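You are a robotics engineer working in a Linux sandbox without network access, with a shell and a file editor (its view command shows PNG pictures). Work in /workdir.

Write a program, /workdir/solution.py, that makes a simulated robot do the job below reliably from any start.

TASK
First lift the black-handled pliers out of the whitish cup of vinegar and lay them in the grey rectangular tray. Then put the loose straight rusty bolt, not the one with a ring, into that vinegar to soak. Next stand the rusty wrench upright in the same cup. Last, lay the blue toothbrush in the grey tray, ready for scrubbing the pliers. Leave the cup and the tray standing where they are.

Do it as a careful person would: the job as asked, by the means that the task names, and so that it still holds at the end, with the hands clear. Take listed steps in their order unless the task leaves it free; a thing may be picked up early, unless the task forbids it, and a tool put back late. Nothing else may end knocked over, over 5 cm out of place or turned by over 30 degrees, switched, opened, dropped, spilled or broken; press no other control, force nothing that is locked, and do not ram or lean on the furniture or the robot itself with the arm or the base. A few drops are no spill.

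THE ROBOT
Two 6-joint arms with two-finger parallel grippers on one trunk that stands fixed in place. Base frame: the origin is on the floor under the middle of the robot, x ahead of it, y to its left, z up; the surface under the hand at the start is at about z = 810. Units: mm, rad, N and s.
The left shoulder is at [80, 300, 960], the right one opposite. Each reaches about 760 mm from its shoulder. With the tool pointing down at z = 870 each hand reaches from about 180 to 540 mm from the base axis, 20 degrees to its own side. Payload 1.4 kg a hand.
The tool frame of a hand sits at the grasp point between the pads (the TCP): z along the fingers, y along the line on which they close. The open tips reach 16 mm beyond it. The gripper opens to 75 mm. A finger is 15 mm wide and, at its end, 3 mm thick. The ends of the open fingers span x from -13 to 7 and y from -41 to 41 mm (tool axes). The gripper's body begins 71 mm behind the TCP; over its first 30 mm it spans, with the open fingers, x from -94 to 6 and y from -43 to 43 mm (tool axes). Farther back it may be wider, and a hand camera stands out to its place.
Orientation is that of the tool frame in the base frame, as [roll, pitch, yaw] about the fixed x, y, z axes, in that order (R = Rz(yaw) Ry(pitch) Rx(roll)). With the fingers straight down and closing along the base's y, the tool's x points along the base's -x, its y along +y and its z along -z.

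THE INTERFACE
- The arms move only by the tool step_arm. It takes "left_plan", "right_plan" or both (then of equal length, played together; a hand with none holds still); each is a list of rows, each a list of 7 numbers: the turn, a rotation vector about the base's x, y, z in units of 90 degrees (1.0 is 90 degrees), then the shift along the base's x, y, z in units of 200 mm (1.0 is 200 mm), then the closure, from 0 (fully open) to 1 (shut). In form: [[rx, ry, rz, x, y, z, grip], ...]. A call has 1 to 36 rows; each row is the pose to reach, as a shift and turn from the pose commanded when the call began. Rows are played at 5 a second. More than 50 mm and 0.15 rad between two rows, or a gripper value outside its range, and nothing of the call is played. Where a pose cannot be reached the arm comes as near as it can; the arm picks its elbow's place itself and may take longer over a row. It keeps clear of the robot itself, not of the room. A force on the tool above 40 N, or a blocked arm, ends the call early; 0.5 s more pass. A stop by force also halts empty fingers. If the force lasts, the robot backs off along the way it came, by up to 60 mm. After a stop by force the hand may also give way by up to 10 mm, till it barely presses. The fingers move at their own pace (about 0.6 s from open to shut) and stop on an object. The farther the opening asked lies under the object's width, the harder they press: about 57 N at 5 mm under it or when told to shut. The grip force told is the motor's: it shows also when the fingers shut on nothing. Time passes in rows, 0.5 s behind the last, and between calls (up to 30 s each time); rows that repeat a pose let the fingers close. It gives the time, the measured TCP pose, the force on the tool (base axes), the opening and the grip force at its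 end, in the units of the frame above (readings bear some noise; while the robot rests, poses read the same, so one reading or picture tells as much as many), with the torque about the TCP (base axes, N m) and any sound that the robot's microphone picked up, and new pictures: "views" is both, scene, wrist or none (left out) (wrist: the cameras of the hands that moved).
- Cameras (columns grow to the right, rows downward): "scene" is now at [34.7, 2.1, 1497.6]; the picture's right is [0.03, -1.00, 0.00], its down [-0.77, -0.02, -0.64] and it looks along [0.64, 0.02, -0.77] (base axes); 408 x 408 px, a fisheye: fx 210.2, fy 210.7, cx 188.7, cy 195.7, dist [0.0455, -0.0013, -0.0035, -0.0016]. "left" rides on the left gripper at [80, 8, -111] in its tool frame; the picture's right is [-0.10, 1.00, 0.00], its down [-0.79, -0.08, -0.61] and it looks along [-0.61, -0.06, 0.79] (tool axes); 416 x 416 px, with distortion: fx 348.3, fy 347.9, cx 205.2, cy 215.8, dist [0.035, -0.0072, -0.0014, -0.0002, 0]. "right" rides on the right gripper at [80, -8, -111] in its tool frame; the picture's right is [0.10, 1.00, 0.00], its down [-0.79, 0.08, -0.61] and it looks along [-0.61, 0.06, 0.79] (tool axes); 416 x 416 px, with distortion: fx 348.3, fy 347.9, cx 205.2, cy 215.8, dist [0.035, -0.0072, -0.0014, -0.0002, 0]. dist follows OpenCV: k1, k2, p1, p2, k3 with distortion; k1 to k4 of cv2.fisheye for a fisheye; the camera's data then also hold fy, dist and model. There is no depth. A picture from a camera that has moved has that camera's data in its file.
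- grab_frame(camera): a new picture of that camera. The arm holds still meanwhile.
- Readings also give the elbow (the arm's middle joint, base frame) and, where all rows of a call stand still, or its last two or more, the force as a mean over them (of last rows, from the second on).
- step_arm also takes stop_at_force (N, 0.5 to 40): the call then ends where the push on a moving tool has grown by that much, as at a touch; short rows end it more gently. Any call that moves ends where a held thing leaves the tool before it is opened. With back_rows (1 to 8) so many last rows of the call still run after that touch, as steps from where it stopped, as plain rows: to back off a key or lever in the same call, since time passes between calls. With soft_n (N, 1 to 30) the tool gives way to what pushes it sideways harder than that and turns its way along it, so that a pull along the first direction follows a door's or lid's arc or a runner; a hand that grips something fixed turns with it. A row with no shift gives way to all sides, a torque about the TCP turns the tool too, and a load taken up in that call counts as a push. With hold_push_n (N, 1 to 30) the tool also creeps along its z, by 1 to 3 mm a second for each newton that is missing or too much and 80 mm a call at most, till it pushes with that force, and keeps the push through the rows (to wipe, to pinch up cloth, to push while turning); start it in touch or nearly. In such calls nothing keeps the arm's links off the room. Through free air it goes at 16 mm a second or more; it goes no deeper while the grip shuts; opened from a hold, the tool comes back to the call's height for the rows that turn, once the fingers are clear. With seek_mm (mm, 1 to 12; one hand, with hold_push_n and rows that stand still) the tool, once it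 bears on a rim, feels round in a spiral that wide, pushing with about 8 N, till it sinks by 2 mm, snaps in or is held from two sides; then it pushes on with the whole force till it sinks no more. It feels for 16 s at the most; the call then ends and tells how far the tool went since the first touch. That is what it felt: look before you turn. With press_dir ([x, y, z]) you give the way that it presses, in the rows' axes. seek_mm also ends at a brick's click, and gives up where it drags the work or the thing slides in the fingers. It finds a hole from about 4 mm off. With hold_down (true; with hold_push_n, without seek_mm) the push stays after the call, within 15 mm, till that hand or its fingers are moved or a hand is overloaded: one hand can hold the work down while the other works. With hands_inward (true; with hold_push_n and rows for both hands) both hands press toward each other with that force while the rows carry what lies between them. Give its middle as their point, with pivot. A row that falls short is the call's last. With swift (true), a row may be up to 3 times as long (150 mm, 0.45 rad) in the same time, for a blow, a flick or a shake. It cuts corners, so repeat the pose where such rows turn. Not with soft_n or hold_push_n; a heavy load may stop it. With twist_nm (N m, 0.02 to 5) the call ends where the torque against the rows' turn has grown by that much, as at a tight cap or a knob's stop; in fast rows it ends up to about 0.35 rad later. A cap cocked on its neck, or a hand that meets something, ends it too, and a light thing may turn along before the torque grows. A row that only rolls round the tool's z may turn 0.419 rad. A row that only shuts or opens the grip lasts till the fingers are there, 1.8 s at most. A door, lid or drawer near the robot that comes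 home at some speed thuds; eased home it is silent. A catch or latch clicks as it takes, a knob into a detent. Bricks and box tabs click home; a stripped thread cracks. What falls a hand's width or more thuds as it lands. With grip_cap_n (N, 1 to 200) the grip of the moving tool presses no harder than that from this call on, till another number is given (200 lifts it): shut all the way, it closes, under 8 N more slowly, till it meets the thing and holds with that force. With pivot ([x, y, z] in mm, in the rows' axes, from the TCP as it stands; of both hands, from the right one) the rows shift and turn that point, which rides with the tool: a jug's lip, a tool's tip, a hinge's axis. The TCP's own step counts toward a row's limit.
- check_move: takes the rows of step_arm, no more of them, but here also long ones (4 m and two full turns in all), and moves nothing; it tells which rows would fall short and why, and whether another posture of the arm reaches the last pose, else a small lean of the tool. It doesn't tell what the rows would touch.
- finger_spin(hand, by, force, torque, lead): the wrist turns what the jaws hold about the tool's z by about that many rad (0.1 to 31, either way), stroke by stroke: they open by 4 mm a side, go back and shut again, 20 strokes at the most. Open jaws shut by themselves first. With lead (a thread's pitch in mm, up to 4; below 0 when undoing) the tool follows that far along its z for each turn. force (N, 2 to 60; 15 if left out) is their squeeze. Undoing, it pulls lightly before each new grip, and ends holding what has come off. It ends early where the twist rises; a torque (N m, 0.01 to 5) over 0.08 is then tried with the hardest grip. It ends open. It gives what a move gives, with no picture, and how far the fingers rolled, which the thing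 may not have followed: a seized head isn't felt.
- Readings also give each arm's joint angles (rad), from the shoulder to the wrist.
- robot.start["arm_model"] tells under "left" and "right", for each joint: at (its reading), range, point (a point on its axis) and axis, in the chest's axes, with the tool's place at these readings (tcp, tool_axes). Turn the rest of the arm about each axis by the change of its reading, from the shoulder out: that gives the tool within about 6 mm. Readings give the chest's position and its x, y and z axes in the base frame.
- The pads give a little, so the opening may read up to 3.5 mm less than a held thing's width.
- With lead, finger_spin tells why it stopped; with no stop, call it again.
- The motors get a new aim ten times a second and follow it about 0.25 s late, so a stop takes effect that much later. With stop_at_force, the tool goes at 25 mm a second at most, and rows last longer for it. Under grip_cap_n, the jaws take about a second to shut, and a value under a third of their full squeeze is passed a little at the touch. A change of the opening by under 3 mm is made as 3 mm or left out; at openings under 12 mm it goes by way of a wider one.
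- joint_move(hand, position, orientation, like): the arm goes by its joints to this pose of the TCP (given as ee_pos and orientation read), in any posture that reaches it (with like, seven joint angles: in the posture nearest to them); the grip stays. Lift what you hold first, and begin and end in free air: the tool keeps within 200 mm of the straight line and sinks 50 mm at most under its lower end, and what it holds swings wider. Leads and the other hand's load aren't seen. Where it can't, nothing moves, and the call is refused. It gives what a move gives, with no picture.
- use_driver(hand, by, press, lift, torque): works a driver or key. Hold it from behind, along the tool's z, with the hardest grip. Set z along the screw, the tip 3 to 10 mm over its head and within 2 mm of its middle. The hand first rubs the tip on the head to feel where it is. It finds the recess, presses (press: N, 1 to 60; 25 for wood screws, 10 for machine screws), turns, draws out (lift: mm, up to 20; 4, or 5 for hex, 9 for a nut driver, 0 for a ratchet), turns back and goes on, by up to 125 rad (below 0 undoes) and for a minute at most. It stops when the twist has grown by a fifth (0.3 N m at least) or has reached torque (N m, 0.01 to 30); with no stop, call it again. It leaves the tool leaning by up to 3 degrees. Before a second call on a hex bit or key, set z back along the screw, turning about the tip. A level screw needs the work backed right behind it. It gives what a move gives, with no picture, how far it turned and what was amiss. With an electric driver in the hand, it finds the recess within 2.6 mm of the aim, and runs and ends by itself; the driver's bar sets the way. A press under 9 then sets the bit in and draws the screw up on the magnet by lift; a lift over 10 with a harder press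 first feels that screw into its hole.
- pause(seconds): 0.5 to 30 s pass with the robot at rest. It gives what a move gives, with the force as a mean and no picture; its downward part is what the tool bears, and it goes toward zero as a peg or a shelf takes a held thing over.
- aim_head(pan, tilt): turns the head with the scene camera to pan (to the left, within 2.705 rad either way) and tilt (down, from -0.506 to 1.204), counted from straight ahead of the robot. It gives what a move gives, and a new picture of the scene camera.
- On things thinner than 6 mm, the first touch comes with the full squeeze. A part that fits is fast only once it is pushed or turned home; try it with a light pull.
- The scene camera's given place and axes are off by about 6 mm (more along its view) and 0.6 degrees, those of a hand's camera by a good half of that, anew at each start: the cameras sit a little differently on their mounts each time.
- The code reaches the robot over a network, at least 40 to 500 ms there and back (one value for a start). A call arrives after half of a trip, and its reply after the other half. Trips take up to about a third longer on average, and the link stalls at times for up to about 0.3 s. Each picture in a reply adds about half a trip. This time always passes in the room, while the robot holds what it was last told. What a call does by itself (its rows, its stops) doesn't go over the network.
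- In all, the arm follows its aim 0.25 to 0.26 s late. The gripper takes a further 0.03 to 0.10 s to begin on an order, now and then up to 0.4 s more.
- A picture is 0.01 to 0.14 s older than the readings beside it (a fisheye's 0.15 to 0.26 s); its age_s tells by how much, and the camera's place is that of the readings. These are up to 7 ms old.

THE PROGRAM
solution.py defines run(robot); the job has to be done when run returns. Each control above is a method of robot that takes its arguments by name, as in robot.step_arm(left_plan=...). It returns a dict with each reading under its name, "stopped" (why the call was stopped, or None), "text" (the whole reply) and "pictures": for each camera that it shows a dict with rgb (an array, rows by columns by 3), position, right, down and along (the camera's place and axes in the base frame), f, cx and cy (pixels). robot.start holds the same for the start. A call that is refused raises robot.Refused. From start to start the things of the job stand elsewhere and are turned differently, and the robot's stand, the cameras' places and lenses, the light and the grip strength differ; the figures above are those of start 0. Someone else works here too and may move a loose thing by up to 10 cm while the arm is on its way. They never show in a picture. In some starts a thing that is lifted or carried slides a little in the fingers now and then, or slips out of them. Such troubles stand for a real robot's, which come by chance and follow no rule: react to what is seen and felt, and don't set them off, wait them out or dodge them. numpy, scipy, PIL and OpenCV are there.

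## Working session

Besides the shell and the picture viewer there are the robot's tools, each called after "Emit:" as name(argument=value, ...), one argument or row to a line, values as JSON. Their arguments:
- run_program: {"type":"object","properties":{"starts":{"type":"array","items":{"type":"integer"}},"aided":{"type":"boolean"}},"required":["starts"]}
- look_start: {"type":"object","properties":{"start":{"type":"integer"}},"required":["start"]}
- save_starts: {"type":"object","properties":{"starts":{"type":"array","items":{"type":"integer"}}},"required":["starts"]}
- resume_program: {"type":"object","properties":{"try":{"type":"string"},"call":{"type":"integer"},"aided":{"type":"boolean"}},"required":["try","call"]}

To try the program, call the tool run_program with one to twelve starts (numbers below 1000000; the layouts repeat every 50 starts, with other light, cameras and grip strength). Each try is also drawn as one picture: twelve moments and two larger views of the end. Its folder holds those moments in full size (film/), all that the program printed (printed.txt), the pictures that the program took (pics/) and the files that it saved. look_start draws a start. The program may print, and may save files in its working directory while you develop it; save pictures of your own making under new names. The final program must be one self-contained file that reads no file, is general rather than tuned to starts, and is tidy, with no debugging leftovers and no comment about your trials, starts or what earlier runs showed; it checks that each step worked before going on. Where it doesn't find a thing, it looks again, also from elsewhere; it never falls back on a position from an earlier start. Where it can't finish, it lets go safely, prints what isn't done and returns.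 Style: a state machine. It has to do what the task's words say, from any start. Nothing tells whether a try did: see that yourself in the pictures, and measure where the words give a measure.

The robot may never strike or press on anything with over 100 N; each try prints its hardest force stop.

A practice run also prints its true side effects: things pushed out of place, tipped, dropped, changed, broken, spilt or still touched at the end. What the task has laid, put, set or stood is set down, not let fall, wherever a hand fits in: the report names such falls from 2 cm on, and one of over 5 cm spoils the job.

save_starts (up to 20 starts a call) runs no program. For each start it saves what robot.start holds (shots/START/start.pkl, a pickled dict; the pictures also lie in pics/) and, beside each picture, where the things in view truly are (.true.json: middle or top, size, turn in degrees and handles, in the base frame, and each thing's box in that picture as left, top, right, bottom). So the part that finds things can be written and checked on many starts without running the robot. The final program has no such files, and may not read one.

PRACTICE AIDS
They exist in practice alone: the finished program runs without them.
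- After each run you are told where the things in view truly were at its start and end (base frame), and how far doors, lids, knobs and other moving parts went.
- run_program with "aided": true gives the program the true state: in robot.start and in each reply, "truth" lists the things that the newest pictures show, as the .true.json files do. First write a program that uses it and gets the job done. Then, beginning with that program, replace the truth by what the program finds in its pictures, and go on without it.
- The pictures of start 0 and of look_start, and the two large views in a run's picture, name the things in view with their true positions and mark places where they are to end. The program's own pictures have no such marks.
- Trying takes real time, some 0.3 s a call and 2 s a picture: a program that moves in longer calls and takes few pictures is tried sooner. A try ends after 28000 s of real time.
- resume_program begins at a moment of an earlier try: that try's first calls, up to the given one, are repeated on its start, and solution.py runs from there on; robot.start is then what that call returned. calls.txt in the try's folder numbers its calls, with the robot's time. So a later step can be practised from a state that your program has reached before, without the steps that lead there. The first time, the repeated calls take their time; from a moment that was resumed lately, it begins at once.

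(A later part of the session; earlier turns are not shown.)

View /tmp/m4.png

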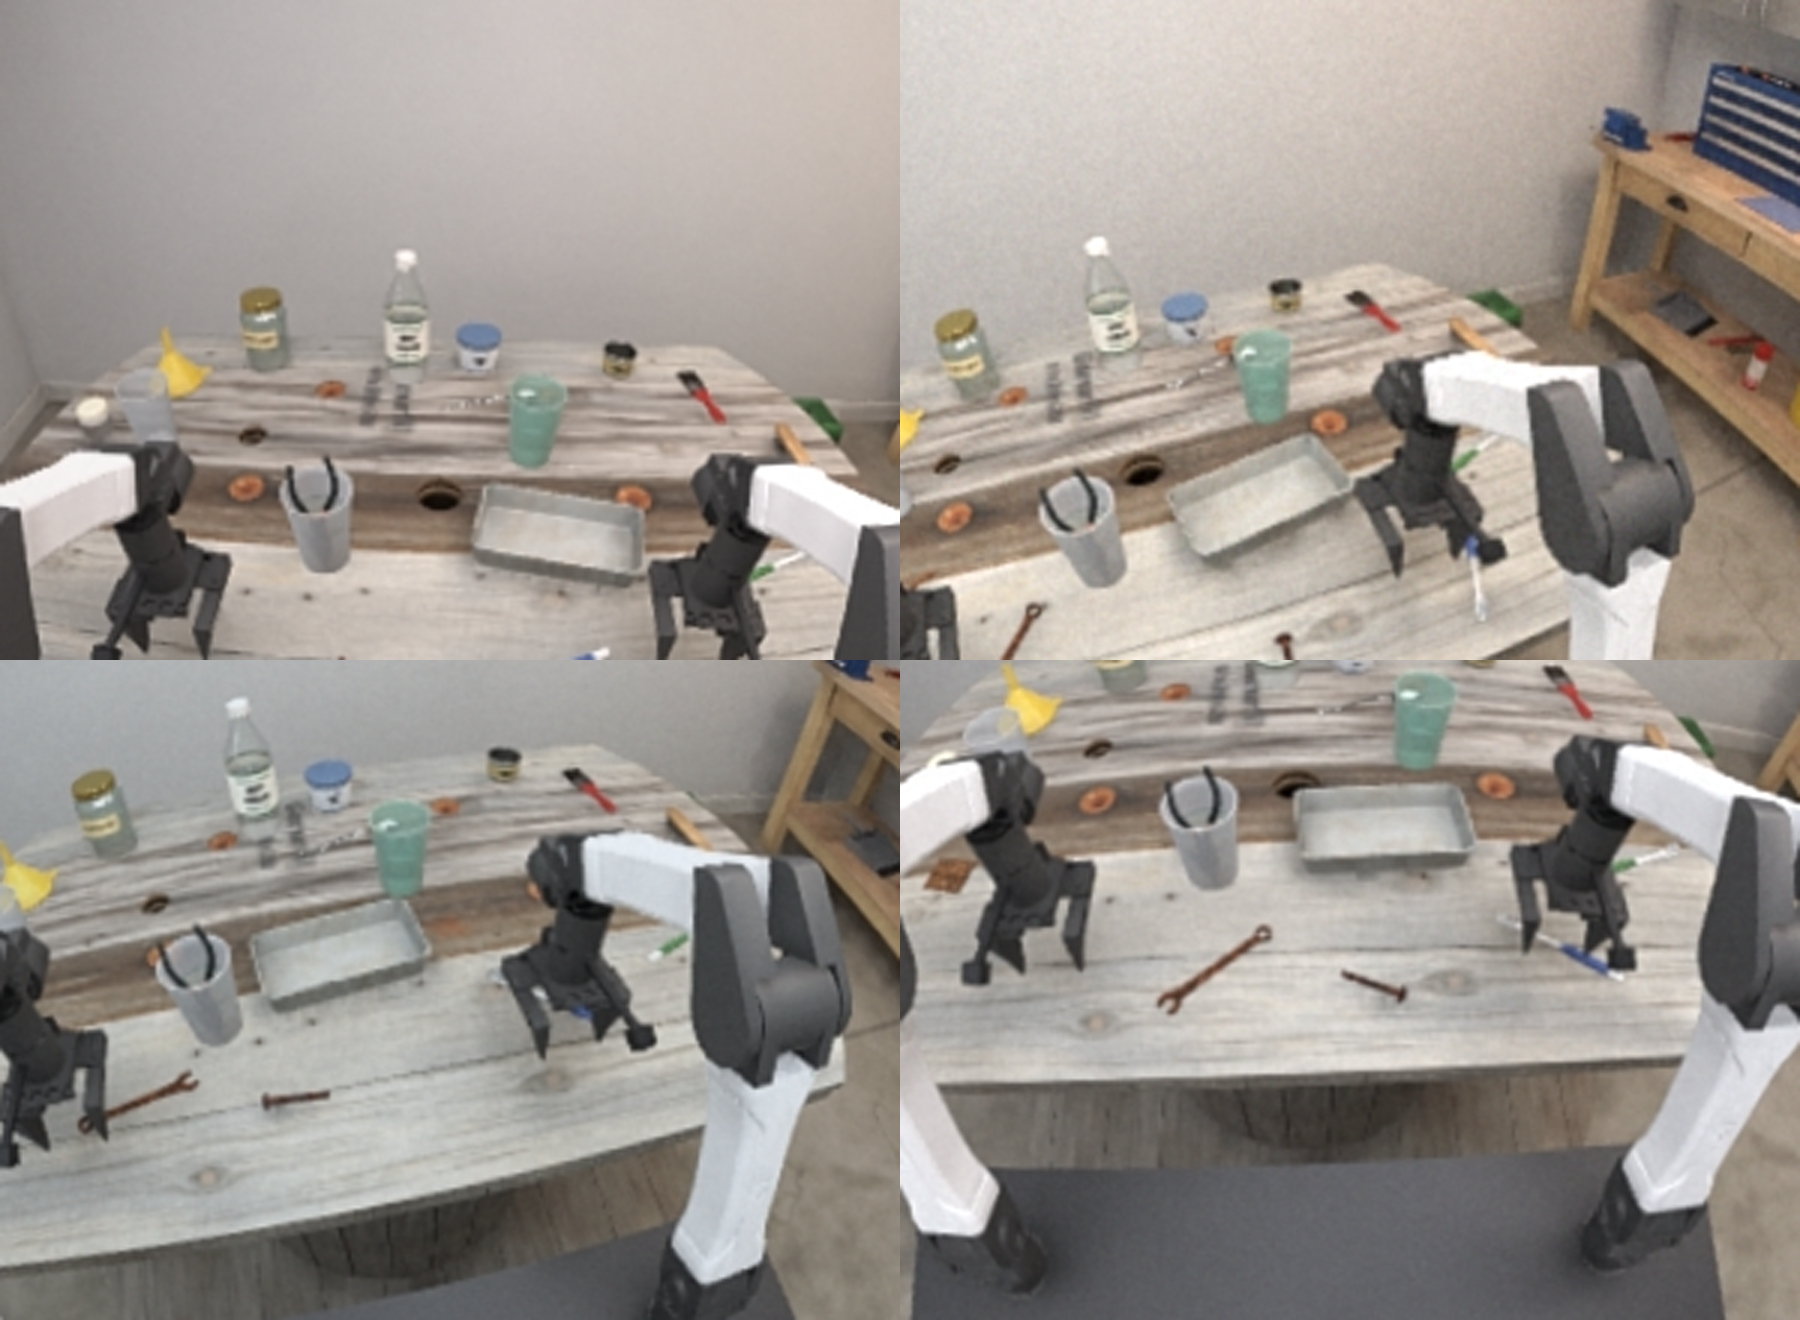

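```bash
cd /workdir; cat > /tmp/list.py <<'E'
import json,pickle,sys
for s in map(int,sys.argv[1:]):
    T={}
    for c in ('scene','left','right'):
        for x in json.load(open(f'shots/{s}/pics/000_{c}.true.json'))['things']: T[x['name']]=x
    out=f'{s:2d} '
    for n in ['fish print cup','long-nose pliers','soaking tray','coach bolt','old wrench','blue toothbrush','eye bolt','green toothbrush']:
        x=T.get(n)
        if x is None: out+=f'| {n[:5]} -'.ljust(22); continue
        c=x.get('centre') or x.get('top')
        if c is None: print(x); continue
        out+=f"| {n[:5]} {c[0]:.0f} {c[1]:.0f} {x['yaw']:.0f}".ljust(22)
    print(out, [ (n) for n in T if n not in ['fish print cup','long-nose pliers','soaking tray','coach bolt','old wrench','blue toothbrush','eye bolt','green toothbrush','pliers handle','plain cup','rinse cup']])
E
python3 /tmp/list.py $(seq 0 19); grep -h -o '{"name": "[^}]*' shots/9/pics/000_scene.true.json | tail -4
```

```text
 0 | fish  667 60 -90    | long- 678 54 -155   | soaki 692 -139 69   | coach 487 -144 37   | old w 457 0 79      | blue  647 -404 46   | eye b 707 350 -60   | green 590 -600 -70   []
 1 | fish  612 60 -90    | long- 623 54 -155   | soaki 541 -190 10   | coach 495 -2 -173   | old w 533 209 -4    | blue  529 -366 -153 | eye b -             | green 590 -600 -70   []
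 2 | fish  580 154 -90   | long- 591 148 -155  | soaki 602 -84 71    | coach 412 4 -55     | old w 429 315 -167  | blue  491 -304 0    | eye b -             | green 590 -550 -70   []
 3 | fish  580 123 -90   | long- 591 117 -155  | soaki 601 -127 85   | coach 313 -120 38   | old w 522 286 -22   | blue  408 -252 3    | eye b 620 413 -60   | green 590 -500 -70   ['dry leaf scrap', 'hinge']
 4 | fish  616 160 -90   | long- 627 154 -155  | soaki 645 -172 78   | coach 414 90 41     | old w 405 301 -83   | blue  426 -134 114  | eye b -             | green 590 -500 -70   []
 5 | fish  580 85 -90    | long- 591 79 -155   | soaki 606 -153 100  | coach 357 -110 174  | old w 471 229 147   | blue  414 -389 158  | eye b 620 375 -60   | green 590 -500 -70   ['dry leaf scrap']
 6 | fish  580 129 -90   | long- 591 123 -155  | soaki 651 -56 -83   | coach 436 35 -92    | old w 478 245 -75   | blue  520 -328 47   | eye b -             | green 590 -600 -70   ['hinge']
 7 | fish  580 118 -90   | long- 591 112 -155  | soaki 628 -118 -87  | coach 388 -85 62    | old w 422 107 129   | blue  439 -339 58   | eye b -             | green 590 -500 -70   ['hinge']
 8 | fish  630 130 -90   | long- 641 124 -155  | soaki 657 -87 -69   | coach 496 -176 -41  | old w 543 309 -5    | blue  399 -348 35   | eye b -             | green -              []
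 9 | fish  630 207 -90   | long- 641 201 -155  | soaki 660 76 1      | coach 615 -43 27    | old w 391 234 178   | blue  548 -186 -82  | eye b -             | green 640 -500 -70   ['soak cup']
10 | fish  680 61 -90    | long- 691 55 -155   | soaki 689 -231 -77  | coach 439 -103 -139 | old w 546 254 -129  | blue  403 -342 94   | eye b -             | green -              []
11 | fish  580 104 -90   | long- 591 98 -155   | soaki 645 -85 93    | coach 443 -134 175  | old w 367 134 159   | blue  441 -404 94   | eye b 620 394 -60   | green 590 -600 -70   ['hinge', 'dry leaf scrap']
12 | fish  632 160 -90   | long- 643 154 -155  | soaki 643 -113 80   | coach 442 -1 -61    | old w 369 177 180   | blue  394 -286 -174 | eye b -             | green 590 -500 -70   []
13 | fish  580 -10 -90   | long- 591 -16 -155  | soaki 608 -309 -179 | coach 334 -207 -125 | old w 382 -3 -65    | blue  404 -520 -42  | eye b 620 280 -60   | green 590 -600 -70   []
14 | fish  580 215 -90   | long- 591 209 -155  | soaki 574 -37 129   | coach 379 14 113    | old w 474 371 -60   | blue  504 -284 37   | eye b -             | green 590 -500 -70   ['soak cup', 'steel scourer']
15 | fish  644 160 -90   | long- 655 154 -155  | soaki 721 -43 86    | coach 415 -73 161   | old w 516 338 -52   | blue  431 -241 -134 | eye b -             | green 590 -500 -70   []
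16 | fish  489 160 -90   | long- 500 154 -155  | soaki 489 -128 100  | coach 331 -40 64    | old w 387 313 160   | blue  332 -209 -75  | eye b -             | green 590 -500 -70   ['soak cup', 'hinge']
17 | fish  723 160 -90   | long- -             | soaki 725 -160 90   | coach 567 -5 93     | old w 464 182 -40   | blue  549 -284 -137 | eye b -             | green -              ['soak cup']
18 | fish  580 155 -90   | long- 591 149 -155  | soaki 600 -134 123  | coach 565 40 1      | old w 499 327 -159  | blue  371 -332 16   | eye b -             | green 590 -550 -70   []
19 | fish  511 60 -90    | long- 522 54 -155   | soaki 496 -207 81   | coach 349 -66 -55   | old w 343 227 2     | blue  356 -413 110  | eye b 551 350 -60   | green 590 -600 -70   ['hinge']
{"name": "old wrench", "centre": [391.0, 234.0, 814.0], "size": [174.0, 30.0, 9.0], "yaw": 178.0, "tilt": 1, "foot_top_z": [808.0, 819.0], "handles": [[390.0, 235.0, 814.0]], "box": [173, 240, 200, 276]
{"name": "soak cup", "top": [630.0, 207.0, 814.0], "size": [48.0, 48.0], "yaw": -90.0
{"name": "blue toothbrush", "centre": [548.0, -186.0, 818.0], "size": [190.0, 15.0, 17.0], "yaw": -82.0, "tilt": 0, "foot_top_z": [810.0, 827.0], "handles": [[543.0, -148.0, 814.0]], "box": [278, 255, 325, 278]
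{"name": "green toothbrush", "centre": [640.0, -500.0, 818.0], "size": [190.0, 15.0, 17.0], "yaw": -70.0, "tilt": 0, "foot_top_z": [810.0, 827.0], "handles": [[627.0, -464.0, 814.0]], "box": [366, 267, 380, 276]
```

Emit:
save_starts(
  starts=[20,21,22,23,24,25,26,27,28,29,30,31,32,33,34],
)

```text
shots/20: start.pkl, pics/000_scene.true.json, pics/000_right.true.json, pics/000_left.true.json
shots/21: start.pkl, pics/000_scene.true.json, pics/000_right.true.json, pics/000_left.true.json
shots/22: start.pkl, pics/000_scene.true.json, pics/000_right.true.json, pics/000_left.true.json
shots/23: start.pkl, pics/000_scene.true.json, pics/000_right.true.json, pics/000_left.true.json
shots/24: start.pkl, pics/000_scene.true.json, pics/000_right.true.json, pics/000_left.true.json
shots/25: start.pkl, pics/000_scene.true.json, pics/000_right.true.json, pics/000_left.true.json
shots/26: start.pkl, pics/000_scene.true.json, pics/000_right.true.json, pics/000_left.true.json
shots/27: start.pkl, pics/000_scene.true.json, pics/000_right.true.json, pics/000_left.true.json
shots/28: start.pkl, pics/000_scene.true.json, pics/000_right.true.json, pics/000_left.true.json
shots/29: start.pkl, pics/000_scene.true.json, pics/000_right.true.json, pics/000_left.true.json
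shots/30: start.pkl, pics/000_scene.true.json, pics/000_right.true.json, pics/000_left.true.json
shots/31: start.pkl, pics/000_scene.true.json, pics/000_right.true.json, pics/000_left.true.json
shots/32: start.pkl, pics/000_scene.true.json, pics/000_right.true.json, pics/000_left.true.json
shots/33: start.pkl, pics/000_scene.true.json, pics/000_right.true.json, pics/000_left.true.json
shots/34: start.pkl, pics/000_scene.true.json, pics/000_right.true.json, pics/000_left.true.json
```

Emit:
look_start(
  start=9,
)

```text
clock: 0.0
left_ee_pos: [394.7, 299.8, 889.7]
left_orientation: [3.136, -0.009, 3.133]
left_contact_force: [-0.1, -1.2, 0.3]
left_wrist_torque: [0.0, -0.01, 0.0]
left_opening: 75.0
left_grasp_force: 0.0
left_joint angles: [0.003, 0.461, 0.0, 1.62, 1.07, 1.576, -0.005]
left_elbow: [197.1, 298.8, 1196.8]
right_ee_pos: [397.7, -301.1, 883.3]
right_orientation: [3.136, 0.002, 3.142]
right_contact_force: [0.6, -0.4, 0.2]
right_wrist_torque: [0.04, -0.01, 0.01]
right_opening: 75.0
right_grasp_force: 0.0
right_joint angles: [-0.005, 0.469, 0.0, 1.63, 1.04, 1.566, -0.003]
right_elbow: [199.0, -301.0, 1195.1]
chest position: [0.0, 0.1, 960.1]
chest axes: [[1.0, 0.0, 0.0], [0.0, 1.0, 0.0], [0.0, 0.0, 1.0]]
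head pan, tilt: [0.496, 0.745]
pictures: runs/003_start9/pics/000_scene.png, runs/003_start9/pics/000_right.png, runs/003_start9/pics/000_left.png
```

```bash
cd /workdir; python3 /tmp/list.py $(seq 20 34); cat shots/9/pics/000_scene.true.json | python3 -c "
import json,sys
for x in json.load(sys.stdin)['things']: print(x)"; grep -h -o '{"name": "\(steel\|soak c\)[^}]*}' shots/*/pics/*.true.json | sort | uniq | head
```

```text
20 | fish  580 0 -90     | long- 591 -6 -155   | soaki 596 -285 126  | coach 361 -65 156   | old w 374 118 132   | blue  483 -466 9    | eye b 620 290 -60   | green -              []
21 | fish  580 72 -90    | long- 591 66 -155   | soaki 615 -204 86   | coach 452 -129 163  | old w 425 94 -52    | blue  454 -439 -86  | eye b -             | green 590 -550 -70   []
22 | fish  484 110 -90   | long- 495 104 -155  | soaki 505 -205 -97  | coach 335 -102 156  | old w 348 73 -65    | blue  386 -317 -97  | eye b 524 400 -60   | green 590 -550 -70   ['hinge', 'kitchen timer']
23 | fish  519 160 -90   | long- 530 154 -155  | soaki 552 -103 -1   | coach 361 12 178    | old w 360 133 111   | blue  512 -296 109  | eye b -             | green 590 -500 -70   ['hinge']
24 | fish  630 210 -90   | long- 641 204 -155  | soaki 682 -44 -96   | coach 378 56 -58    | old w 436 199 -147  | blue  514 -316 146  | eye b -             | green -              ['soak cup']
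25 | fish  580 78 -90    | long- 591 72 -155   | soaki 608 -156 114  | coach 384 -177 -45  | old w 469 239 93    | blue  391 -342 101  | eye b -             | green 590 -550 -70   ['hinge']
26 | fish  580 65 -90    | long- 591 59 -155   | soaki 563 -214 82   | coach 448 -23 59    | old w 529 224 -91   | blue  369 -314 -160 | eye b 620 355 -60   | green 590 -550 -70   ['dry leaf scrap']
27 | fish  461 60 -90    | long- 472 54 -155   | soaki 501 -159 97   | coach 312 -214 -163 | old w 348 153 114   | blue  350 -457 -81  | eye b 501 350 -60   | green -              ['hinge']
28 | fish  690 60 -90    | long- 701 54 -155   | soaki 702 -273 68   | coach 488 -239 -86  | old w 563 152 -70   | blue  546 -243 -96  | eye b 730 350 -60   | green -              ['soak cup']
29 | fish  529 60 -90    | long- 540 54 -155   | soaki 556 -207 84   | coach 327 -167 26   | old w 386 93 -126   | blue  410 -364 -74  | eye b 569 350 -60   | green -              ['soak cup', 'hinge', 'dry leaf scrap']
30 | fish  659 110 -90   | long- 670 104 -155  | soaki 539 -76 86    | coach 400 7 -162    | old w 374 160 -5    | blue  507 -315 -30  | eye b -             | green 590 -550 -70   []
31 | fish  534 160 -90   | long- 545 154 -155  | soaki 563 -9 176    | coach 385 48 95     | old w 325 325 67    | blue  472 -328 78   | eye b -             | green 590 -500 -70   []
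32 | fish  580 166 -90   | long- 591 160 -155  | soaki 545 -15 -158  | coach 332 -30 -148  | old w 474 294 157   | blue  389 -209 -168 | eye b -             | green 590 -550 -70   []
33 | fish  665 110 -90   | long- -             | soaki 642 -77 173   | coach 448 23 164    | old w 457 194 65    | blue  512 -330 -54  | eye b -             | green 590 -550 -70   []
34 | fish  580 104 -90   | long- 591 98 -155   | soaki 559 -88 80    | coach 310 -83 56    | old w 404 314 -142  | blue  518 -347 4    | eye b 620 394 -60   | green 590 -500 -70   ['hinge']
{'name': 'long-nose pliers', 'centre': [641.0, 201.0, 889.0], 'size': [161.0, 49.0, 11.0], 'yaw': -155.0, 'tilt': 70, 'foot_top_z': [811.0, 967.0], 'box': [222, 186, 231, 204]}
{'name': 'soaking tray', 'centre': [660.0, 76.0, 832.0], 'size': [240.0, 130.0, 45.0], 'yaw': 1.0, 'tilt': 0, 'foot_top_z': [810.0, 855.0], 'box': [228, 196, 271, 248]}
{'name': 'coach bolt', 'centre': [615.0, -43.0, 822.0], 'size': [85.0, 24.0, 24.0], 'yaw': 27.0, 'tilt': 0, 'foot_top_z': [810.0, 834.0], 'box': [269, 232, 279, 250]}
{'name': 'fish print cup', 'centre': [630.0, 207.0, 877.0], 'size': [91.0, 91.0, 134.0], 'yaw': -90.0, 'tilt': 0, 'foot_top_z': [810.0, 944.0], 'box': [211, 187, 234, 223]}
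{'name': 'old wrench', 'centre': [391.0, 234.0, 814.0], 'size': [174.0, 30.0, 9.0], 'yaw': 178.0, 'tilt': 1, 'foot_top_z': [808.0, 819.0], 'handles': [[390.0, 235.0, 814.0]], 'box': [173, 240, 200, 276]}
{'name': 'soak cup', 'top': [630.0, 207.0, 814.0], 'size': [48.0, 48.0], 'yaw': -90.0}
{'name': 'blue toothbrush', 'centre': [548.0, -186.0, 818.0], 'size': [190.0, 15.0, 17.0], 'yaw': -82.0, 'tilt': 0, 'foot_top_z': [810.0, 827.0], 'handles': [[543.0, -148.0, 814.0]], 'box': [278, 255, 325, 278]}
{'name': 'green toothbrush', 'centre': [640.0, -500.0, 818.0], 'size': [190.0, 15.0, 17.0], 'yaw': -70.0, 'tilt': 0, 'foot_top_z': [810.0, 827.0], 'handles': [[627.0, -464.0, 814.0]], 'box': [366, 267, 380, 276]}
{"name": "soak cup", "top": [489.0, 160.0, 814.0], "size": [48.0, 48.0], "yaw": -90.0}
{"name": "soak cup", "top": [529.0, 60.0, 814.0], "size": [48.0, 48.0], "yaw": -90.0}
{"name": "soak cup", "top": [580.0, 215.0, 814.0], "size": [48.0, 48.0], "yaw": -90.0}
{"name": "soak cup", "top": [630.0, 207.0, 814.0], "size": [48.0, 48.0], "yaw": -90.0}
{"name": "soak cup", "top": [630.0, 210.0, 814.0], "size": [48.0, 48.0], "yaw": -90.0}
{"name": "soak cup", "top": [690.0, 60.0, 814.0], "size": [48.0, 48.0], "yaw": -90.0}
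{"name": "soak cup", "top": [723.0, 160.0, 814.0], "size": [48.0, 48.0], "yaw": -90.0}
{"name": "steel scourer", "centre": [720.0, -500.0, 827.0], "size": [74.0, 74.0, 35.0], "yaw": -90.0, "tilt": 0, "foot_top_z": [810.0, 845.0], "box": [-12, 396, 7, 424]}
{"name": "steel scourer", "centre": [720.0, -500.0, 827.0], "size": [74.0, 74.0, 35.0], "yaw": -90.0, "tilt": 0, "foot_top_z": [810.0, 845.0]}
```

View /workdir/runs/003_start9/pics/000_scene.png

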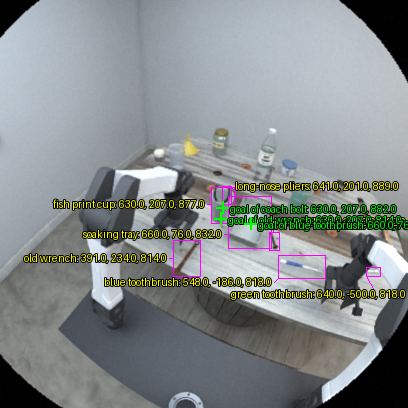

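```bash
mkdir -p /workdir/dev && cd /workdir/dev && cat > kin0.py <<'E'
import pickle, numpy as np
from scipy.spatial.transform import Rotation as Rot
np.set_printoptions(precision=3,suppress=True,linewidth=150)
for s in (0,1,3,9):
    d=pickle.load(open(f'../shots/{s}/start.pkl','rb'))
    for side in ('left','right'):
        m=d['arm_model'][side]
        q=np.array(m['at']); P=np.array(m['point']); A=np.array(m['axis'])
        tcp=np.array(m['tcp']); T=np.array(m['tool_axes']).T
        # go to reference configuration
        ref=np.array([0,0.46,0,1.62,1.05,np.pi/2,0])
        for i in (0,1,3,4,5,6):
            R=Rot.from_rotvec(A[i]/np.linalg.norm(A[i])*(ref[i]-q[i])).as_matrix()
            P[i+1:]=(P[i+1:]-P[i])@R.T+P[i]; A[i+1:]=A[i+1:]@R.T
            tcp=R@(tcp-P[i])+P[i]; T=R@T
        print(s,side,'tcp',tcp,'T',T.T.ravel())
        print('  ',P.ravel()); print('  ',A.ravel())
E
python3 kin0.py; which gcc g++ cc clang; python3 -c "import matplotlib" ; python3 -c "import sklearn"; python3 -c "import torch"; python3 -c "import numba"; python3 -c "import mujoco"
```

```text
0 left tcp [399.125 299.978 -71.293] T [-1.    -0.    -0.012 -0.     1.     0.     0.012  0.    -1.   ]
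   [ 60.    300.    -40.9    80.    299.965  -0.     80.    299.965  -0.    197.178 299.96  236.61  440.37  300.035 169.569 480.678 300.064  96.028
 441.631 299.991  60.271]
   [ 0.     0.    -1.    -0.     1.     0.     0.     0.     0.    -0.     1.    -0.    -0.     1.    -0.     1.     0.     0.012 -0.012 -0.     1.   ]
0 right tcp [ 399.136 -300.005  -71.266] T [-1.     0.    -0.011  0.     1.    -0.     0.011 -0.    -1.   ]
   [  60.    -300.     -40.9     80.    -300.002    0.      80.    -300.002    0.     197.219 -299.921  236.591  440.361 -299.938  169.491  480.753
 -299.944   95.92   441.632 -300.028   60.198]
   [ 0.     0.     1.    -0.     1.     0.     0.     0.     0.    -0.     1.     0.    -0.     1.    -0.    -1.    -0.    -0.012  0.011 -0.    -1.   ]
1 left tcp [399.207 300.018 -71.223] T [-1.    -0.    -0.012 -0.     1.     0.     0.012  0.    -1.   ]
   [ 60.    300.    -40.9    80.    300.005   0.     80.    300.005   0.    197.161 300.023 236.519 440.328 299.996 169.571 480.72  300.001  96.013
 441.592 299.992  60.277]
   [ 0.     0.    -1.    -0.     1.     0.     0.     0.     0.    -0.     1.     0.    -0.     1.     0.     1.     0.     0.012 -0.012 -0.     1.   ]
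1 right tcp [ 399.174 -300.026  -71.24 ] T [-1.     0.    -0.012  0.     1.    -0.     0.012 -0.    -1.   ]
   [  60.    -300.     -40.9     80.    -300.013    0.      80.    -300.013    0.     197.196 -299.994  236.552  440.375 -300.039  169.54   480.704
 -300.067   95.989  441.602 -300.048   60.246]
   [ 0.     0.     1.     0.     1.     0.     0.     0.     0.     0.     1.    -0.     0.     1.    -0.    -1.     0.    -0.012  0.012 -0.    -1.   ]
3 left tcp [399.152 299.977 -71.298] T [-1.     0.    -0.012  0.     1.    -0.     0.011  0.    -1.   ]
   [ 60.    300.    -40.9    80.    299.965  -0.     80.    299.965  -0.    197.161 299.96  236.569 440.322 299.934 169.498 480.693 299.966  95.991
 441.592 299.92   60.199]
   [ 0.     0.    -1.     0.     1.     0.     0.     0.     0.     0.     1.     0.     0.     1.     0.     1.    -0.     0.011 -0.011 -0.     1.   ]
3 right tcp [ 399.139 -299.977  -71.294] T [-1.     0.    -0.012 -0.     1.     0.     0.012  0.    -1.   ]
   [  60.    -300.     -40.9     80.    -299.984    0.      80.    -299.984    0.     197.242 -299.981  236.529  440.345 -299.995  169.503  480.701
 -300.061   95.966  441.614 -300.023   60.209]
   [ 0.     0.     1.    -0.     1.     0.     0.     0.     0.    -0.     1.     0.    -0.     1.     0.    -1.    -0.    -0.012  0.012  0.    -1.   ]
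9 left tcp [399.164 300.033 -71.315] T [-1.     0.    -0.011  0.     1.     0.     0.011  0.    -1.   ]
   [ 60.    300.    -40.9    80.    299.97    0.     80.    299.97    0.    197.244 299.979 236.528 440.393 299.928 169.536 480.733 299.964  95.907
 441.618 299.953  60.239]
   [ 0.     0.    -1.     0.     1.     0.     0.     0.     0.     0.     1.     0.     0.     1.     0.     1.    -0.     0.011 -0.011 -0.     1.   ]
9 right tcp [ 399.158 -299.999  -71.286] T [-1.     0.    -0.012  0.     1.     0.     0.012  0.    -1.   ]
   [  60.    -300.     -40.9     80.    -299.999    0.      80.    -299.999    0.     197.244 -299.995  236.581  440.336 -299.972  169.525  480.749
 -299.971   96.012  441.591 -299.962   60.231]
   [ 0.     0.     1.    -0.     1.     0.     0.     0.     0.    -0.     1.    -0.    -0.     1.    -0.    -1.    -0.    -0.012  0.012  0.    -1.   ]which: no gcc in (/usr/local/sbin:/usr/local/bin:/usr/sbin:/usr/bin:/sbin:/bin)
which: no g++ in (/usr/local/sbin:/usr/local/bin:/usr/sbin:/usr/bin:/sbin:/bin)
which: no cc in (/usr/local/sbin:/usr/local/bin:/usr/sbin:/usr/bin:/sbin:/bin)
which: no clang in (/usr/local/sbin:/usr/local/bin:/usr/sbin:/usr/bin:/sbin:/bin)
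Traceback (most recent call last):
  File "<string>", line 1, in <module>
    import matplotlib
ModuleNotFoundError: No module named 'matplotlib'
Traceback (most recent call last):
  File "<string>", line 1, in <module>
    import sklearn
ModuleNotFoundError: No module named 'sklearn'
Traceback (most recent call last):
  File "<string>", line 1, in <module>
    import torch
ModuleNotFoundError: No module named 'torch'
Traceback (most recent call last):
  File "<string>", line 1, in <module>
    import numba
ModuleNotFoundError: No module named 'numba'
```

```bash
cd /workdir/dev && cat > xlib.py <<'E'
import math, pickle, time
import numpy as np, cv2
from scipy.spatial.transform import Rotation as Rot
np.set_printoptions(precision=2,suppress=True,linewidth=170)
D=math.pi/180
def rx(a): c,s=math.cos(a),math.sin(a); return np.array([[1,0,0],[0,c,-s],[0,s,c]])
def ry(a): c,s=math.cos(a),math.sin(a); return np.array([[c,0,s],[0,1,0],[-s,0,c]])
def rz(a): c,s=math.cos(a),math.sin(a); return np.array([[c,-s,0],[s,c,0],[0,0,1]])
def rv(v): return Rot.from_rotvec(v).as_matrix()
def lg(R): return Rot.from_matrix(R).as_rotvec()
def unit(v): v=np.asarray(v,float); return v/np.linalg.norm(v)
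L1,L2,BEND,L3,TZ,TX=264.0,252.2,0.2404,73.1,167.3,44.0
LO=np.array([-2.5,-1.536,0.30,-1.536,-1.536,-2.059]); HI=np.array([2.5,2.059,3.054,1.536,1.536,2.059])
def base(side): return np.array([60.,300. if side=='left' else -300.,960.])
def fk(side,q,links=False):
    Z=rz(q[0]); S=base(side)+Z@[20,0,0]
    E=S+Z@ry(q[1])@[0,0,L1]; W=E+Z@ry(q[1]+q[2]-BEND)@[0,0,L2]
    R=Z@ry(q[1]+q[2]+q[3]); P=W+R@[0,0,L3]; R=R@rx(q[4])@rz(q[5])
    p=P+R@[TX,0,TZ]
    return (p,R,[S,E,W,P]) if links else (p,R)
def ik(side,p,R):
    P=np.asarray(p,float)-R@[TX,0,TZ]-base(side)
    az=math.atan2(P[1],P[0]); M=rz(-az)@R
    wy=-math.asin(np.clip(M[1,2],-1,1)); pit=math.atan2(M[0,2],M[2,2])%(2*math.pi); roll=math.atan2(M[1,0],M[1,1])
    r=math.hypot(P[0],P[1])-20-L3*math.sin(pit); h=P[2]-L3*math.cos(pit)
    c=(r*r+h*h-L1*L1-L2*L2)/(2*L1*L2)
    if abs(c)>1: return None
    e=math.acos(c); sh=math.atan2(r,h)-math.atan2(L2*math.sin(e),L1+L2*math.cos(e))
    q=np.array([az,sh,e+BEND,pit-sh-e-BEND,wy,roll])
    return q if (q>=LO).all() and (q<=HI).all() else None
def qread(side,j):
    s=-1 if side=='left' else 1
    return np.array([s*j[0],j[1],j[3],j[4],s*(j[5]-math.pi/2),s*j[6]])
def tool(az,tilt,roll=0): return rz(az*D)@ry(math.pi-tilt*D)@rz(roll*D)
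def azof(side,p): b=base(side); return math.atan2(p[1]-b[1],p[0]-b[0])/D
class Bot:
    def __init__(s,robot):
        s.r=robot; s.last=robot.start; s.log=[]; s.g={'left':0.,'right':0.}
        s.cmd={k:s.pose(k) for k in s.g}; s.rec('start',robot.start)
    def pose(s,k): return np.array(s.last[k+'_ee_pos']),Rot.from_euler('xyz',s.last[k+'_orientation']).as_matrix()
    def q(s,k): return qread(k,s.last[k+'_joint angles'])
    def rec(s,tag,res):
        if 'left_ee_pos' in res: s.last=res
        s.log.append((tag,res,{k:(v[0].copy(),v[1].copy()) for k,v in s.cmd.items()})); return res
    def save(s): pickle.dump(s.log,open('log.pkl','wb'))
    def rows(s,k,poses,tag='',grip=None,**kw):
        if grip is not None: s.g[k]=grip
        res=None
        for i in range(0,len(poses),36):
            p0,R0=s.cmd[k]; part=poses[i:i+36]
            plan=[[*(lg(R@R0.T)/(math.pi/2)),*((p-p0)/200),s.g[k]] for p,R in part]
            k2=dict(kw)
            if i+36<len(poses): k2.pop('views',None)
            res=s.r.step_arm(**{k+'_plan':[[float(x) for x in r] for r in plan]},**k2)
            s.cmd[k]=part[-1]; s.last=res
            if res['stopped']: s.cmd[k]=s.pose(k); print('STOP',tag,res['stopped'])
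            s.rec(tag,res)
            p,R=s.pose(k)
            print(f"{tag:12s} t={res['clock']:.1f} {k} p={p} dp={p-part[-1][0]} dR={lg(R@part[-1][1].T)/D} F={res[k+'_contact_force']} op={res[k+'_opening']} gf={res[k+'_grasp_force']}",res.get('sound',''))
            if res['stopped']: break
        return res
    def line(s,k,p,R=None,step=30,**kw):
        p0,R0=s.cmd[k]; R=R0 if R is None else R; p=np.array(p,float); w=lg(R@R0.T)
        n=max(1,int(math.ceil(max(np.linalg.norm(p-p0)/step,np.linalg.norm(w)/(step*.004)))))
        return s.rows(k,[(p0+(p-p0)*t,rv(w*t)@R0) for t in np.arange(1,n+1)/n],**kw)
    def joint(s,k,p,R,**kw):
        q1=ik(k,p,R); q0=ik(k,*s.cmd[k])
        if q0 is None: q0=s.q(k)
        if q1 is None: print('NO IK',kw.get('tag')); return None
        for n in range(1,200):
            ps=[fk(k,q0+(q1-q0)*t) for t in np.arange(1,n+1)/n]; a=[s.cmd[k]]+ps
            if all(np.linalg.norm(x[0]-y[0])<40 and np.linalg.norm(lg(x[1]@y[1].T))<.13 for x,y in zip(a,ps)): break
        return s.rows(k,ps,**kw)
    def grip(s,k,g,n=4,**kw): return s.rows(k,[s.cmd[k]]*n,grip=g,**kw)
    def pic(s,c,tag=''): return s.rec(tag,s.r.grab_frame(camera=c))
    def truth(s):
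        T={}
        for _,r,_ in s.log:
            t=r.get('truth') or []
            for x in t: T[x['name']]=x
        return T
E
python3 - <<'E'
import sys; sys.path.insert(0,'/workdir/dev')
from xlib import *
d=pickle.load(open('/workdir/shots/3/start.pkl','rb'))
for k in('left','right'):
    q=qread(k,d[k+'_joint angles']); p,R=fk(k,q); print(q,p,d[k+'_ee_pos'],Rot.from_matrix(R).as_euler('xyz'),d[k+'_orientation'],ik(k,p,R)-q)
q=np.array([.3,.7,1.2,.5,-.6,1.1]); print(ik('left',*fk('left',q)))
# reach table
for z in (820,900,960,1050,1120):
  for roll in (0,90,115):
    out=[]
    for tilt in (-30,-15,0,15,30,45,60,75,90):
        ok=[r for r in range(100,900,5) if ik('left',base('left')*[1,1,0]+[r,0,z],tool(0,tilt,roll)) is not None]
        out.append(f'{tilt}:{min(ok)}-{max(ok)}' if ok else f'{tilt}:none')
    print(z,roll,*out)
E
```

```text
[ 0.    0.46  1.62  1.08 -0.01  0.01] [393.8  301.76 890.36] [394.1, 301.9, 890.7] [ 3.14 -0.01  3.14] [3.136, -0.011, 3.138] [-0. -0.  0. -0.  0. -0.]
[ 0.    0.47  1.63  1.04 -0.01 -0.01] [ 396.8  -298.07  884.57] [396.7, -297.8, 884.6] [ 3.13  0.   -3.13] [3.134, 0.0, -3.133] [-0.  0.  0.  0. -0. -0.]
[ 0.3  0.7  1.2  0.5 -0.6  1.1]
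820 0 -30:100-330 -15:100-410 0:100-480 15:100-545 30:100-610 45:220-670 60:290-720 75:395-755 90:550-765
820 90 -30:100-355 -15:100-445 0:100-520 15:100-585 30:180-645 45:265-700 60:100-740 75:105-760 90:110-755
820 115 -30:100-365 -15:100-465 0:100-540 15:100-605 30:210-665 45:285-715 60:105-750 75:115-760 90:115-750
900 0 -30:100-265 -15:100-360 0:100-450 15:100-520 30:100-585 45:110-655 60:180-710 75:315-750 90:465-775
900 90 -30:100-270 -15:100-390 0:100-495 15:100-565 30:100-630 45:100-690 60:100-735 75:105-765 90:110-770
900 115 -30:100-270 -15:100-405 0:100-510 15:100-585 30:100-650 45:100-705 60:105-750 75:115-770 90:115-765
960 0 -30:none -15:100-285 0:100-405 15:100-490 30:100-560 45:100-630 60:150-695 75:215-745 90:335-770
960 90 -30:none -15:105-300 0:100-445 15:100-540 30:100-610 45:120-675 60:140-725 75:155-760 90:110-770
960 115 -30:none -15:140-305 0:100-465 15:100-560 30:110-630 45:130-690 60:150-740 75:140-765 90:115-770
1050 0 -30:none -15:none 0:none 15:120-410 30:100-505 45:100-580 60:125-655 75:155-715 90:220-755
1050 90 -30:none -15:none 0:none 15:145-465 30:125-555 45:135-630 60:155-695 75:165-740 90:220-765
1050 115 -30:none -15:none 0:none 15:160-490 30:135-580 45:145-650 60:160-710 75:170-750 90:305-770
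1120 0 -30:none -15:none 0:none 15:none 30:150-430 45:100-525 60:125-610 75:155-680 90:170-730
1120 90 -30:none -15:none 0:none 15:none 30:170-495 45:150-580 60:160-655 75:170-715 90:170-745
1120 115 -30:none -15:none 0:none 15:none 30:175-520 45:160-605 60:165-675 75:170-725 90:190-755
```

```bash
cd /workdir && cat > solution.py <<'E'
import sys; sys.path.insert(0,'/workdir/dev')
from xlib import *
def run(robot):
    b=Bot(robot)
    print(robot.start.get('truth'))
    try:
        b.rec('head',robot.aim_head(pan=0.0,tilt=0.9))
        # park
        b.joint('left',[250,520,1000],tool(50,10),tag='parkL')
        b.joint('right',[250,-520,1000],tool(-50,10),tag='parkR',views='scene')
        print(b.last['text'])
        k='right'
        for tag,p,t,r in (('bolt',[450,-155,900],10,0),('bolt2',[487,-144,860],10,0),('wrench',[420,-30,930],10,0),('tray',[540,-190,960],20,0),('tray2',[600,-170,960],35,0),('tb',[560,-390,920],20,0)):
            b.joint(k,p,tool(azof(k,p),t,r),tag=tag,views='wrist')
        p=[560,-10,1030]; b.joint(k,p,tool(azof(k,p),50),tag='cupR1',views='both')
        p=[620,25,1000]; b.joint(k,p,tool(azof(k,p),60),tag='cupR2',views='both')
        p=[560,-10,940]; b.joint(k,p,tool(azof(k,p),60),tag='cupR3',views='wrist')
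        b.joint('right',[300,-300,1000],tool(0,10),tag='parkR')
        k='left'
        p=[560,100,1030]; b.joint(k,p,tool(azof(k,p),45),tag='cupL1',views='wrist')
        p=[630,75,1020]; b.joint(k,p,tool(azof(k,p),55),tag='cupL2',views='wrist')
        p=[560,100,930]; b.joint(k,p,tool(azof(k,p),50),tag='cupL3',views='wrist')
        p=[560,320,920]; b.joint(k,p,tool(azof(k,p),25),tag='eye',views='wrist')
        # view the left hand from the side
        p=[450,60,960]; b.joint(k,p,tool(-30,10,-30),tag='showL')
        p=[380,-90,1000]; R=rz(75*D)@tool(0,45); b.joint('right',p,R,tag='seeL',views='both')
        b.grip('left',1.0,tag='shut'); b.pic('right','seeL shut'); b.pic('left','shutL')
    finally:
        b.save()
E
cat > dev/show.py <<'E'
import sys,pickle,glob,numpy as np,cv2
def load(run): return pickle.load(open(glob.glob(f'/workdir/runs/{run}*/**/log.pkl',recursive=True)[0],'rb'))
def sheet(ims,cols=4,out='/tmp/s.png',size=416):
    ims=[cv2.resize(i,(size,size),interpolation=cv2.INTER_CUBIC if size>i.shape[0] else cv2.INTER_AREA) for i in ims]
    while len(ims)%cols: ims.append(np.zeros_like(ims[0]))
    cv2.imwrite(out,np.vstack([np.hstack(ims[i:i+cols]) for i in range(0,len(ims),cols)]))
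def pics(run):
    out=[]
    for i,(tag,r,*_) in enumerate(load(run)):
        for c,p in (r.get('pictures') or {}).items(): out.append((i,tag,c,p,r))
    return out
if __name__=='__main__':
    P=pics(sys.argv[1]); sel=[int(x) for x in sys.argv[4:]] or range(len(P)); ims=[]
    for n in sel:
        i,tag,c,p,r=P[n]; im=p['rgb'][:,:,::-1].copy(); cv2.putText(im,f'{n} {tag} {c}',(4,14),0,.5,(0,0,255),1); ims.append(im)
    print([(n,P[n][1],P[n][2][0]) for n in sel])
    sheet(ims,int(sys.argv[2]),size=int(sys.argv[3]))
E
```

```text
(no output)
```

Emit:
run_program(
  starts=[0],
  aided=true,
)

```text
start 0: the program ran to its end; ended at 42 s after 22 calls; force stops 0; side effects: none; picture: runs/004_start0/film.png
truly, at the start (base frame, mm): long-nose pliers middle [678.0, 54.0, 889.0], turned -155.0 degrees; soaking tray middle [692.0, -139.0, 832.0], turned 69.0 degrees; coach bolt middle [487.0, -144.0, 822.0], turned 37.0 degrees; fish print cup middle [667.0, 60.0, 877.0], turned -90.0 degrees; old wrench middle [457.0, 0.0, 814.0], turned 79.0 degrees; blue toothbrush middle [647.0, -404.0, 818.0], turned 46.0 degrees; eye bolt middle [707.0, 350.0, 814.0], turned -60.0 degrees; green toothbrush middle [590.0, -600.0, 818.0], turned -70.0 degrees
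truly, at the end (base frame, mm): soaking tray middle [692.0, -139.0, 832.0], turned 69.0 degrees; coach bolt middle [487.0, -144.0, 822.0], turned 37.0 degrees; fish print cup middle [667.0, 60.0, 877.0], turned -90.0 degrees; old wrench middle [457.0, 0.0, 814.0], turned 79.0 degrees; pliers handle middle [669.0, 78.0, 893.0], turned to -0.0 degrees (shut 0.0, open 42.0); dry leaf scrap middle [727.0, 175.0, 811.0], turned -90.0 degrees; eye bolt middle [707.0, 350.0, 814.0], turned -60.0 degrees
truly, parts that move: pliers handle turns from 0 (shut) to 42 (open) degrees: -0 at the start, -0 to -0 on the way, -0 at the end; dial turns from 0 (shut) to 355 (open) degrees: 0 at the start, 0 to 0 on the way, 0 at the end
75.0
right_grasp_force: 0.0
right_joint angles: [-0.862, 0.086, 0.0, 1.656, 1.225, 1.574, 0.005]
right_elbow: [87.8, -332.1, 1223.0]
right joints allow a turn about the tool's z of: [2.094, -2.094]
chest position: [0.1, 0.0, 960.1]
chest axes: [[1.0, 0.0, 0.0], [0.0, 1.0, 0.0], [0.0, 0.0, 1.0]]
head pan, tilt: [0.0, 0.901]
bolt         t=9.0 right p=[ 446.  -157.1  901.1] dp=[-4.  -2.1  1.1] dR=[ 0.01  0.22 -0.18] F=[-5.1, -2.1, 0.0] op=75.0 gf=0.1 
bolt2        t=10.4 right p=[ 483.8 -143.7  862.8] dp=[-3.2  0.3  2.8] dR=[ 0.22 -0.01  0.05] F=[-10.8, -4.2, -1.7] op=75.0 gf=0.1 
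wrench       t=12.2 right p=[421.5 -30.6 923.7] dp=[ 1.5 -0.6 -6.3] dR=[-0.27  0.7  -0.13] F=[2.2, 2.2, -0.1] op=75.0 gf=0.0 
tray         t=14.0 right p=[ 539.6 -190.6  963.2] dp=[-0.4 -0.6  3.2] dR=[-0.19 -0.04  0.  ] F=[-0.7, 0.3, 0.2] op=75.0 gf=0.0 
tray2        t=15.3 right p=[ 600.6 -173.9  955.4] dp=[ 0.6 -3.9 -4.6] dR=[-0.28  0.45 -0.33] F=[8.4, 1.8, 3.4] op=75.0 gf=0.0 
tb           t=17.2 right p=[ 560.4 -390.   924.2] dp=[0.4 0.  4.2] dR=[-0.1  -0.68  0.21] F=[-8.7, 1.5, -1.7] op=75.0 gf=0.0 
cupR1        t=20.0 right p=[ 560.4   -8.9 1022.1] dp=[ 0.4  1.1 -7.9] dR=[-0.28  0.74 -0.07] F=[-4.1, -1.8, -2.6] op=75.0 gf=0.1 
cupR2        t=21.2 right p=[ 616.1   24.6 1000.3] dp=[-3.9 -0.4  0.3] dR=[-0.2   0.56 -0.07] F=[-10.0, -5.5, -2.6] op=75.0 gf=0.1 
cupR3        t=22.5 right p=[560.3  -6.9 933.4] dp=[ 0.3  3.1 -6.6] dR=[-0.31  0.5  -0.14] F=[8.5, 5.0, 0.3] op=75.0 gf=0.0 
parkR        t=25.4 right p=[ 303.9 -298.1  999.6] dp=[ 3.9  1.9 -0.4] dR=[ 0.09 -0.31  0.11] F=[3.2, 1.0, 1.0] op=75.0 gf=0.1 
cupL1        t=29.6 left p=[ 557.3  102.6 1032. ] dp=[-2.7  2.6  2. ] dR=[-0.25  0.31  0.16] F=[-5.2, 2.3, -2.5] op=75.0 gf=0.1 
cupL2        t=30.6 left p=[ 626.9   75.9 1022.7] dp=[-3.1  0.9  2.7] dR=[-0.03  0.25  0.08] F=[-8.7, 4.0, -3.2] op=75.0 gf=0.0 
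cupL3        t=32.1 left p=[561.2 101.5 924.7] dp=[ 1.2  1.5 -5.3] dR=[0.26 0.62 0.24] F=[0.3, -0.9, -1.1] op=75.0 gf=0.1 
eye          t=34.0 left p=[561.  317.9 924.2] dp=[ 1.  -2.1  4.2] dR=[ 0.21 -0.66 -0.51] F=[-2.5, -0.3, -2.0] op=75.0 gf=0.0 
showL        t=36.5 left p=[449.4  61.1 963.8] dp=[-0.6  1.1  3.8] dR=[-0.26 -0.63 -0.33] F=[-9.8, 5.6, -2.9] op=75.0 gf=0.0 
seeL         t=39.5 right p=[378.9 -93.  999. ] dp=[-1.1 -3.  -1. ] dR=[-0.52  0.34 -0.81] F=[-1.8, -0.7, -1.6] op=75.0 gf=0.0 
shut         t=41.4 left p=[448.9  61.1 964.6] dp=[-1.1  1.1  4.6] dR=[-0.09 -0.35 -0.19] F=[-5.4, 3.6, -3.1] op=0.0 gf=42.5
```

```bash
cd /workdir; ls runs/004_start0 runs/004_start0/pics | head -40; head -c 1500 runs/004_start0/printed.txt | tail -c 300; cat runs/004_start0/calls.txt | head -5; python3 dev/show.py 004 4 480 4 5 6 7 8 9 10 12 14 15 16 17
```

```text
runs/004_start0:
calls.txt
film
film.png
log.pkl
pics
printed.txt
solution.py

runs/004_start0/pics:
000_left.json
000_left.png
000_right.json
000_right.png
000_scene.json
000_scene.png
001_scene.json
001_scene.png
003_scene.json
003_scene.png
004_right.json
004_right.png
005_right.json
005_right.png
006_right.json
006_right.png
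008_right.json
008_right.png
009_right.json
009_right.png
010_right.json
010_right.png
012_right.json
012_right.png
012_scene.json
012_scene.png
013_right.json
013_right.png
013_scene.json
013_scene.png
810.0, 827.0], 'handles': [[577.0, -564.0, 814.0]]}]
parkL        t=3.4 left p=[250.9 521.7 999. ] dp=[ 0.9  1.7 -1. ] dR=[ 0.3   0.23 -0.45] F=[3.3, 2.8, 3.1] op=75.0 gf=0.1 
parkR        t=5.6 right p=[ 250.4 -522.2  996.3] dp=[ 0.4 -2.2 -3.7] dR=[-0.12  0.01  0.27] F=[4.5, -3.4, 2.9] op=75.0 gf=01 1.1 s aim_head
2 3.4 s step_arm
3 5.6 s step_arm
4 9.0 s step_arm
5 10.4 s step_arm
[(4, 'parkR', 's'), (5, 'bolt', 'r'), (6, 'bolt2', 'r'), (7, 'wrench', 'r'), (8, 'tray', 'r'), (9, 'tray2', 'r'), (10, 'tb', 'r'), (12, 'cupR1', 'r'), (14, 'cupR2', 'r'), (15, 'cupR3', 'r'), (16, 'cupL1', 'l'), (17, 'cupL2', 'l')]
```

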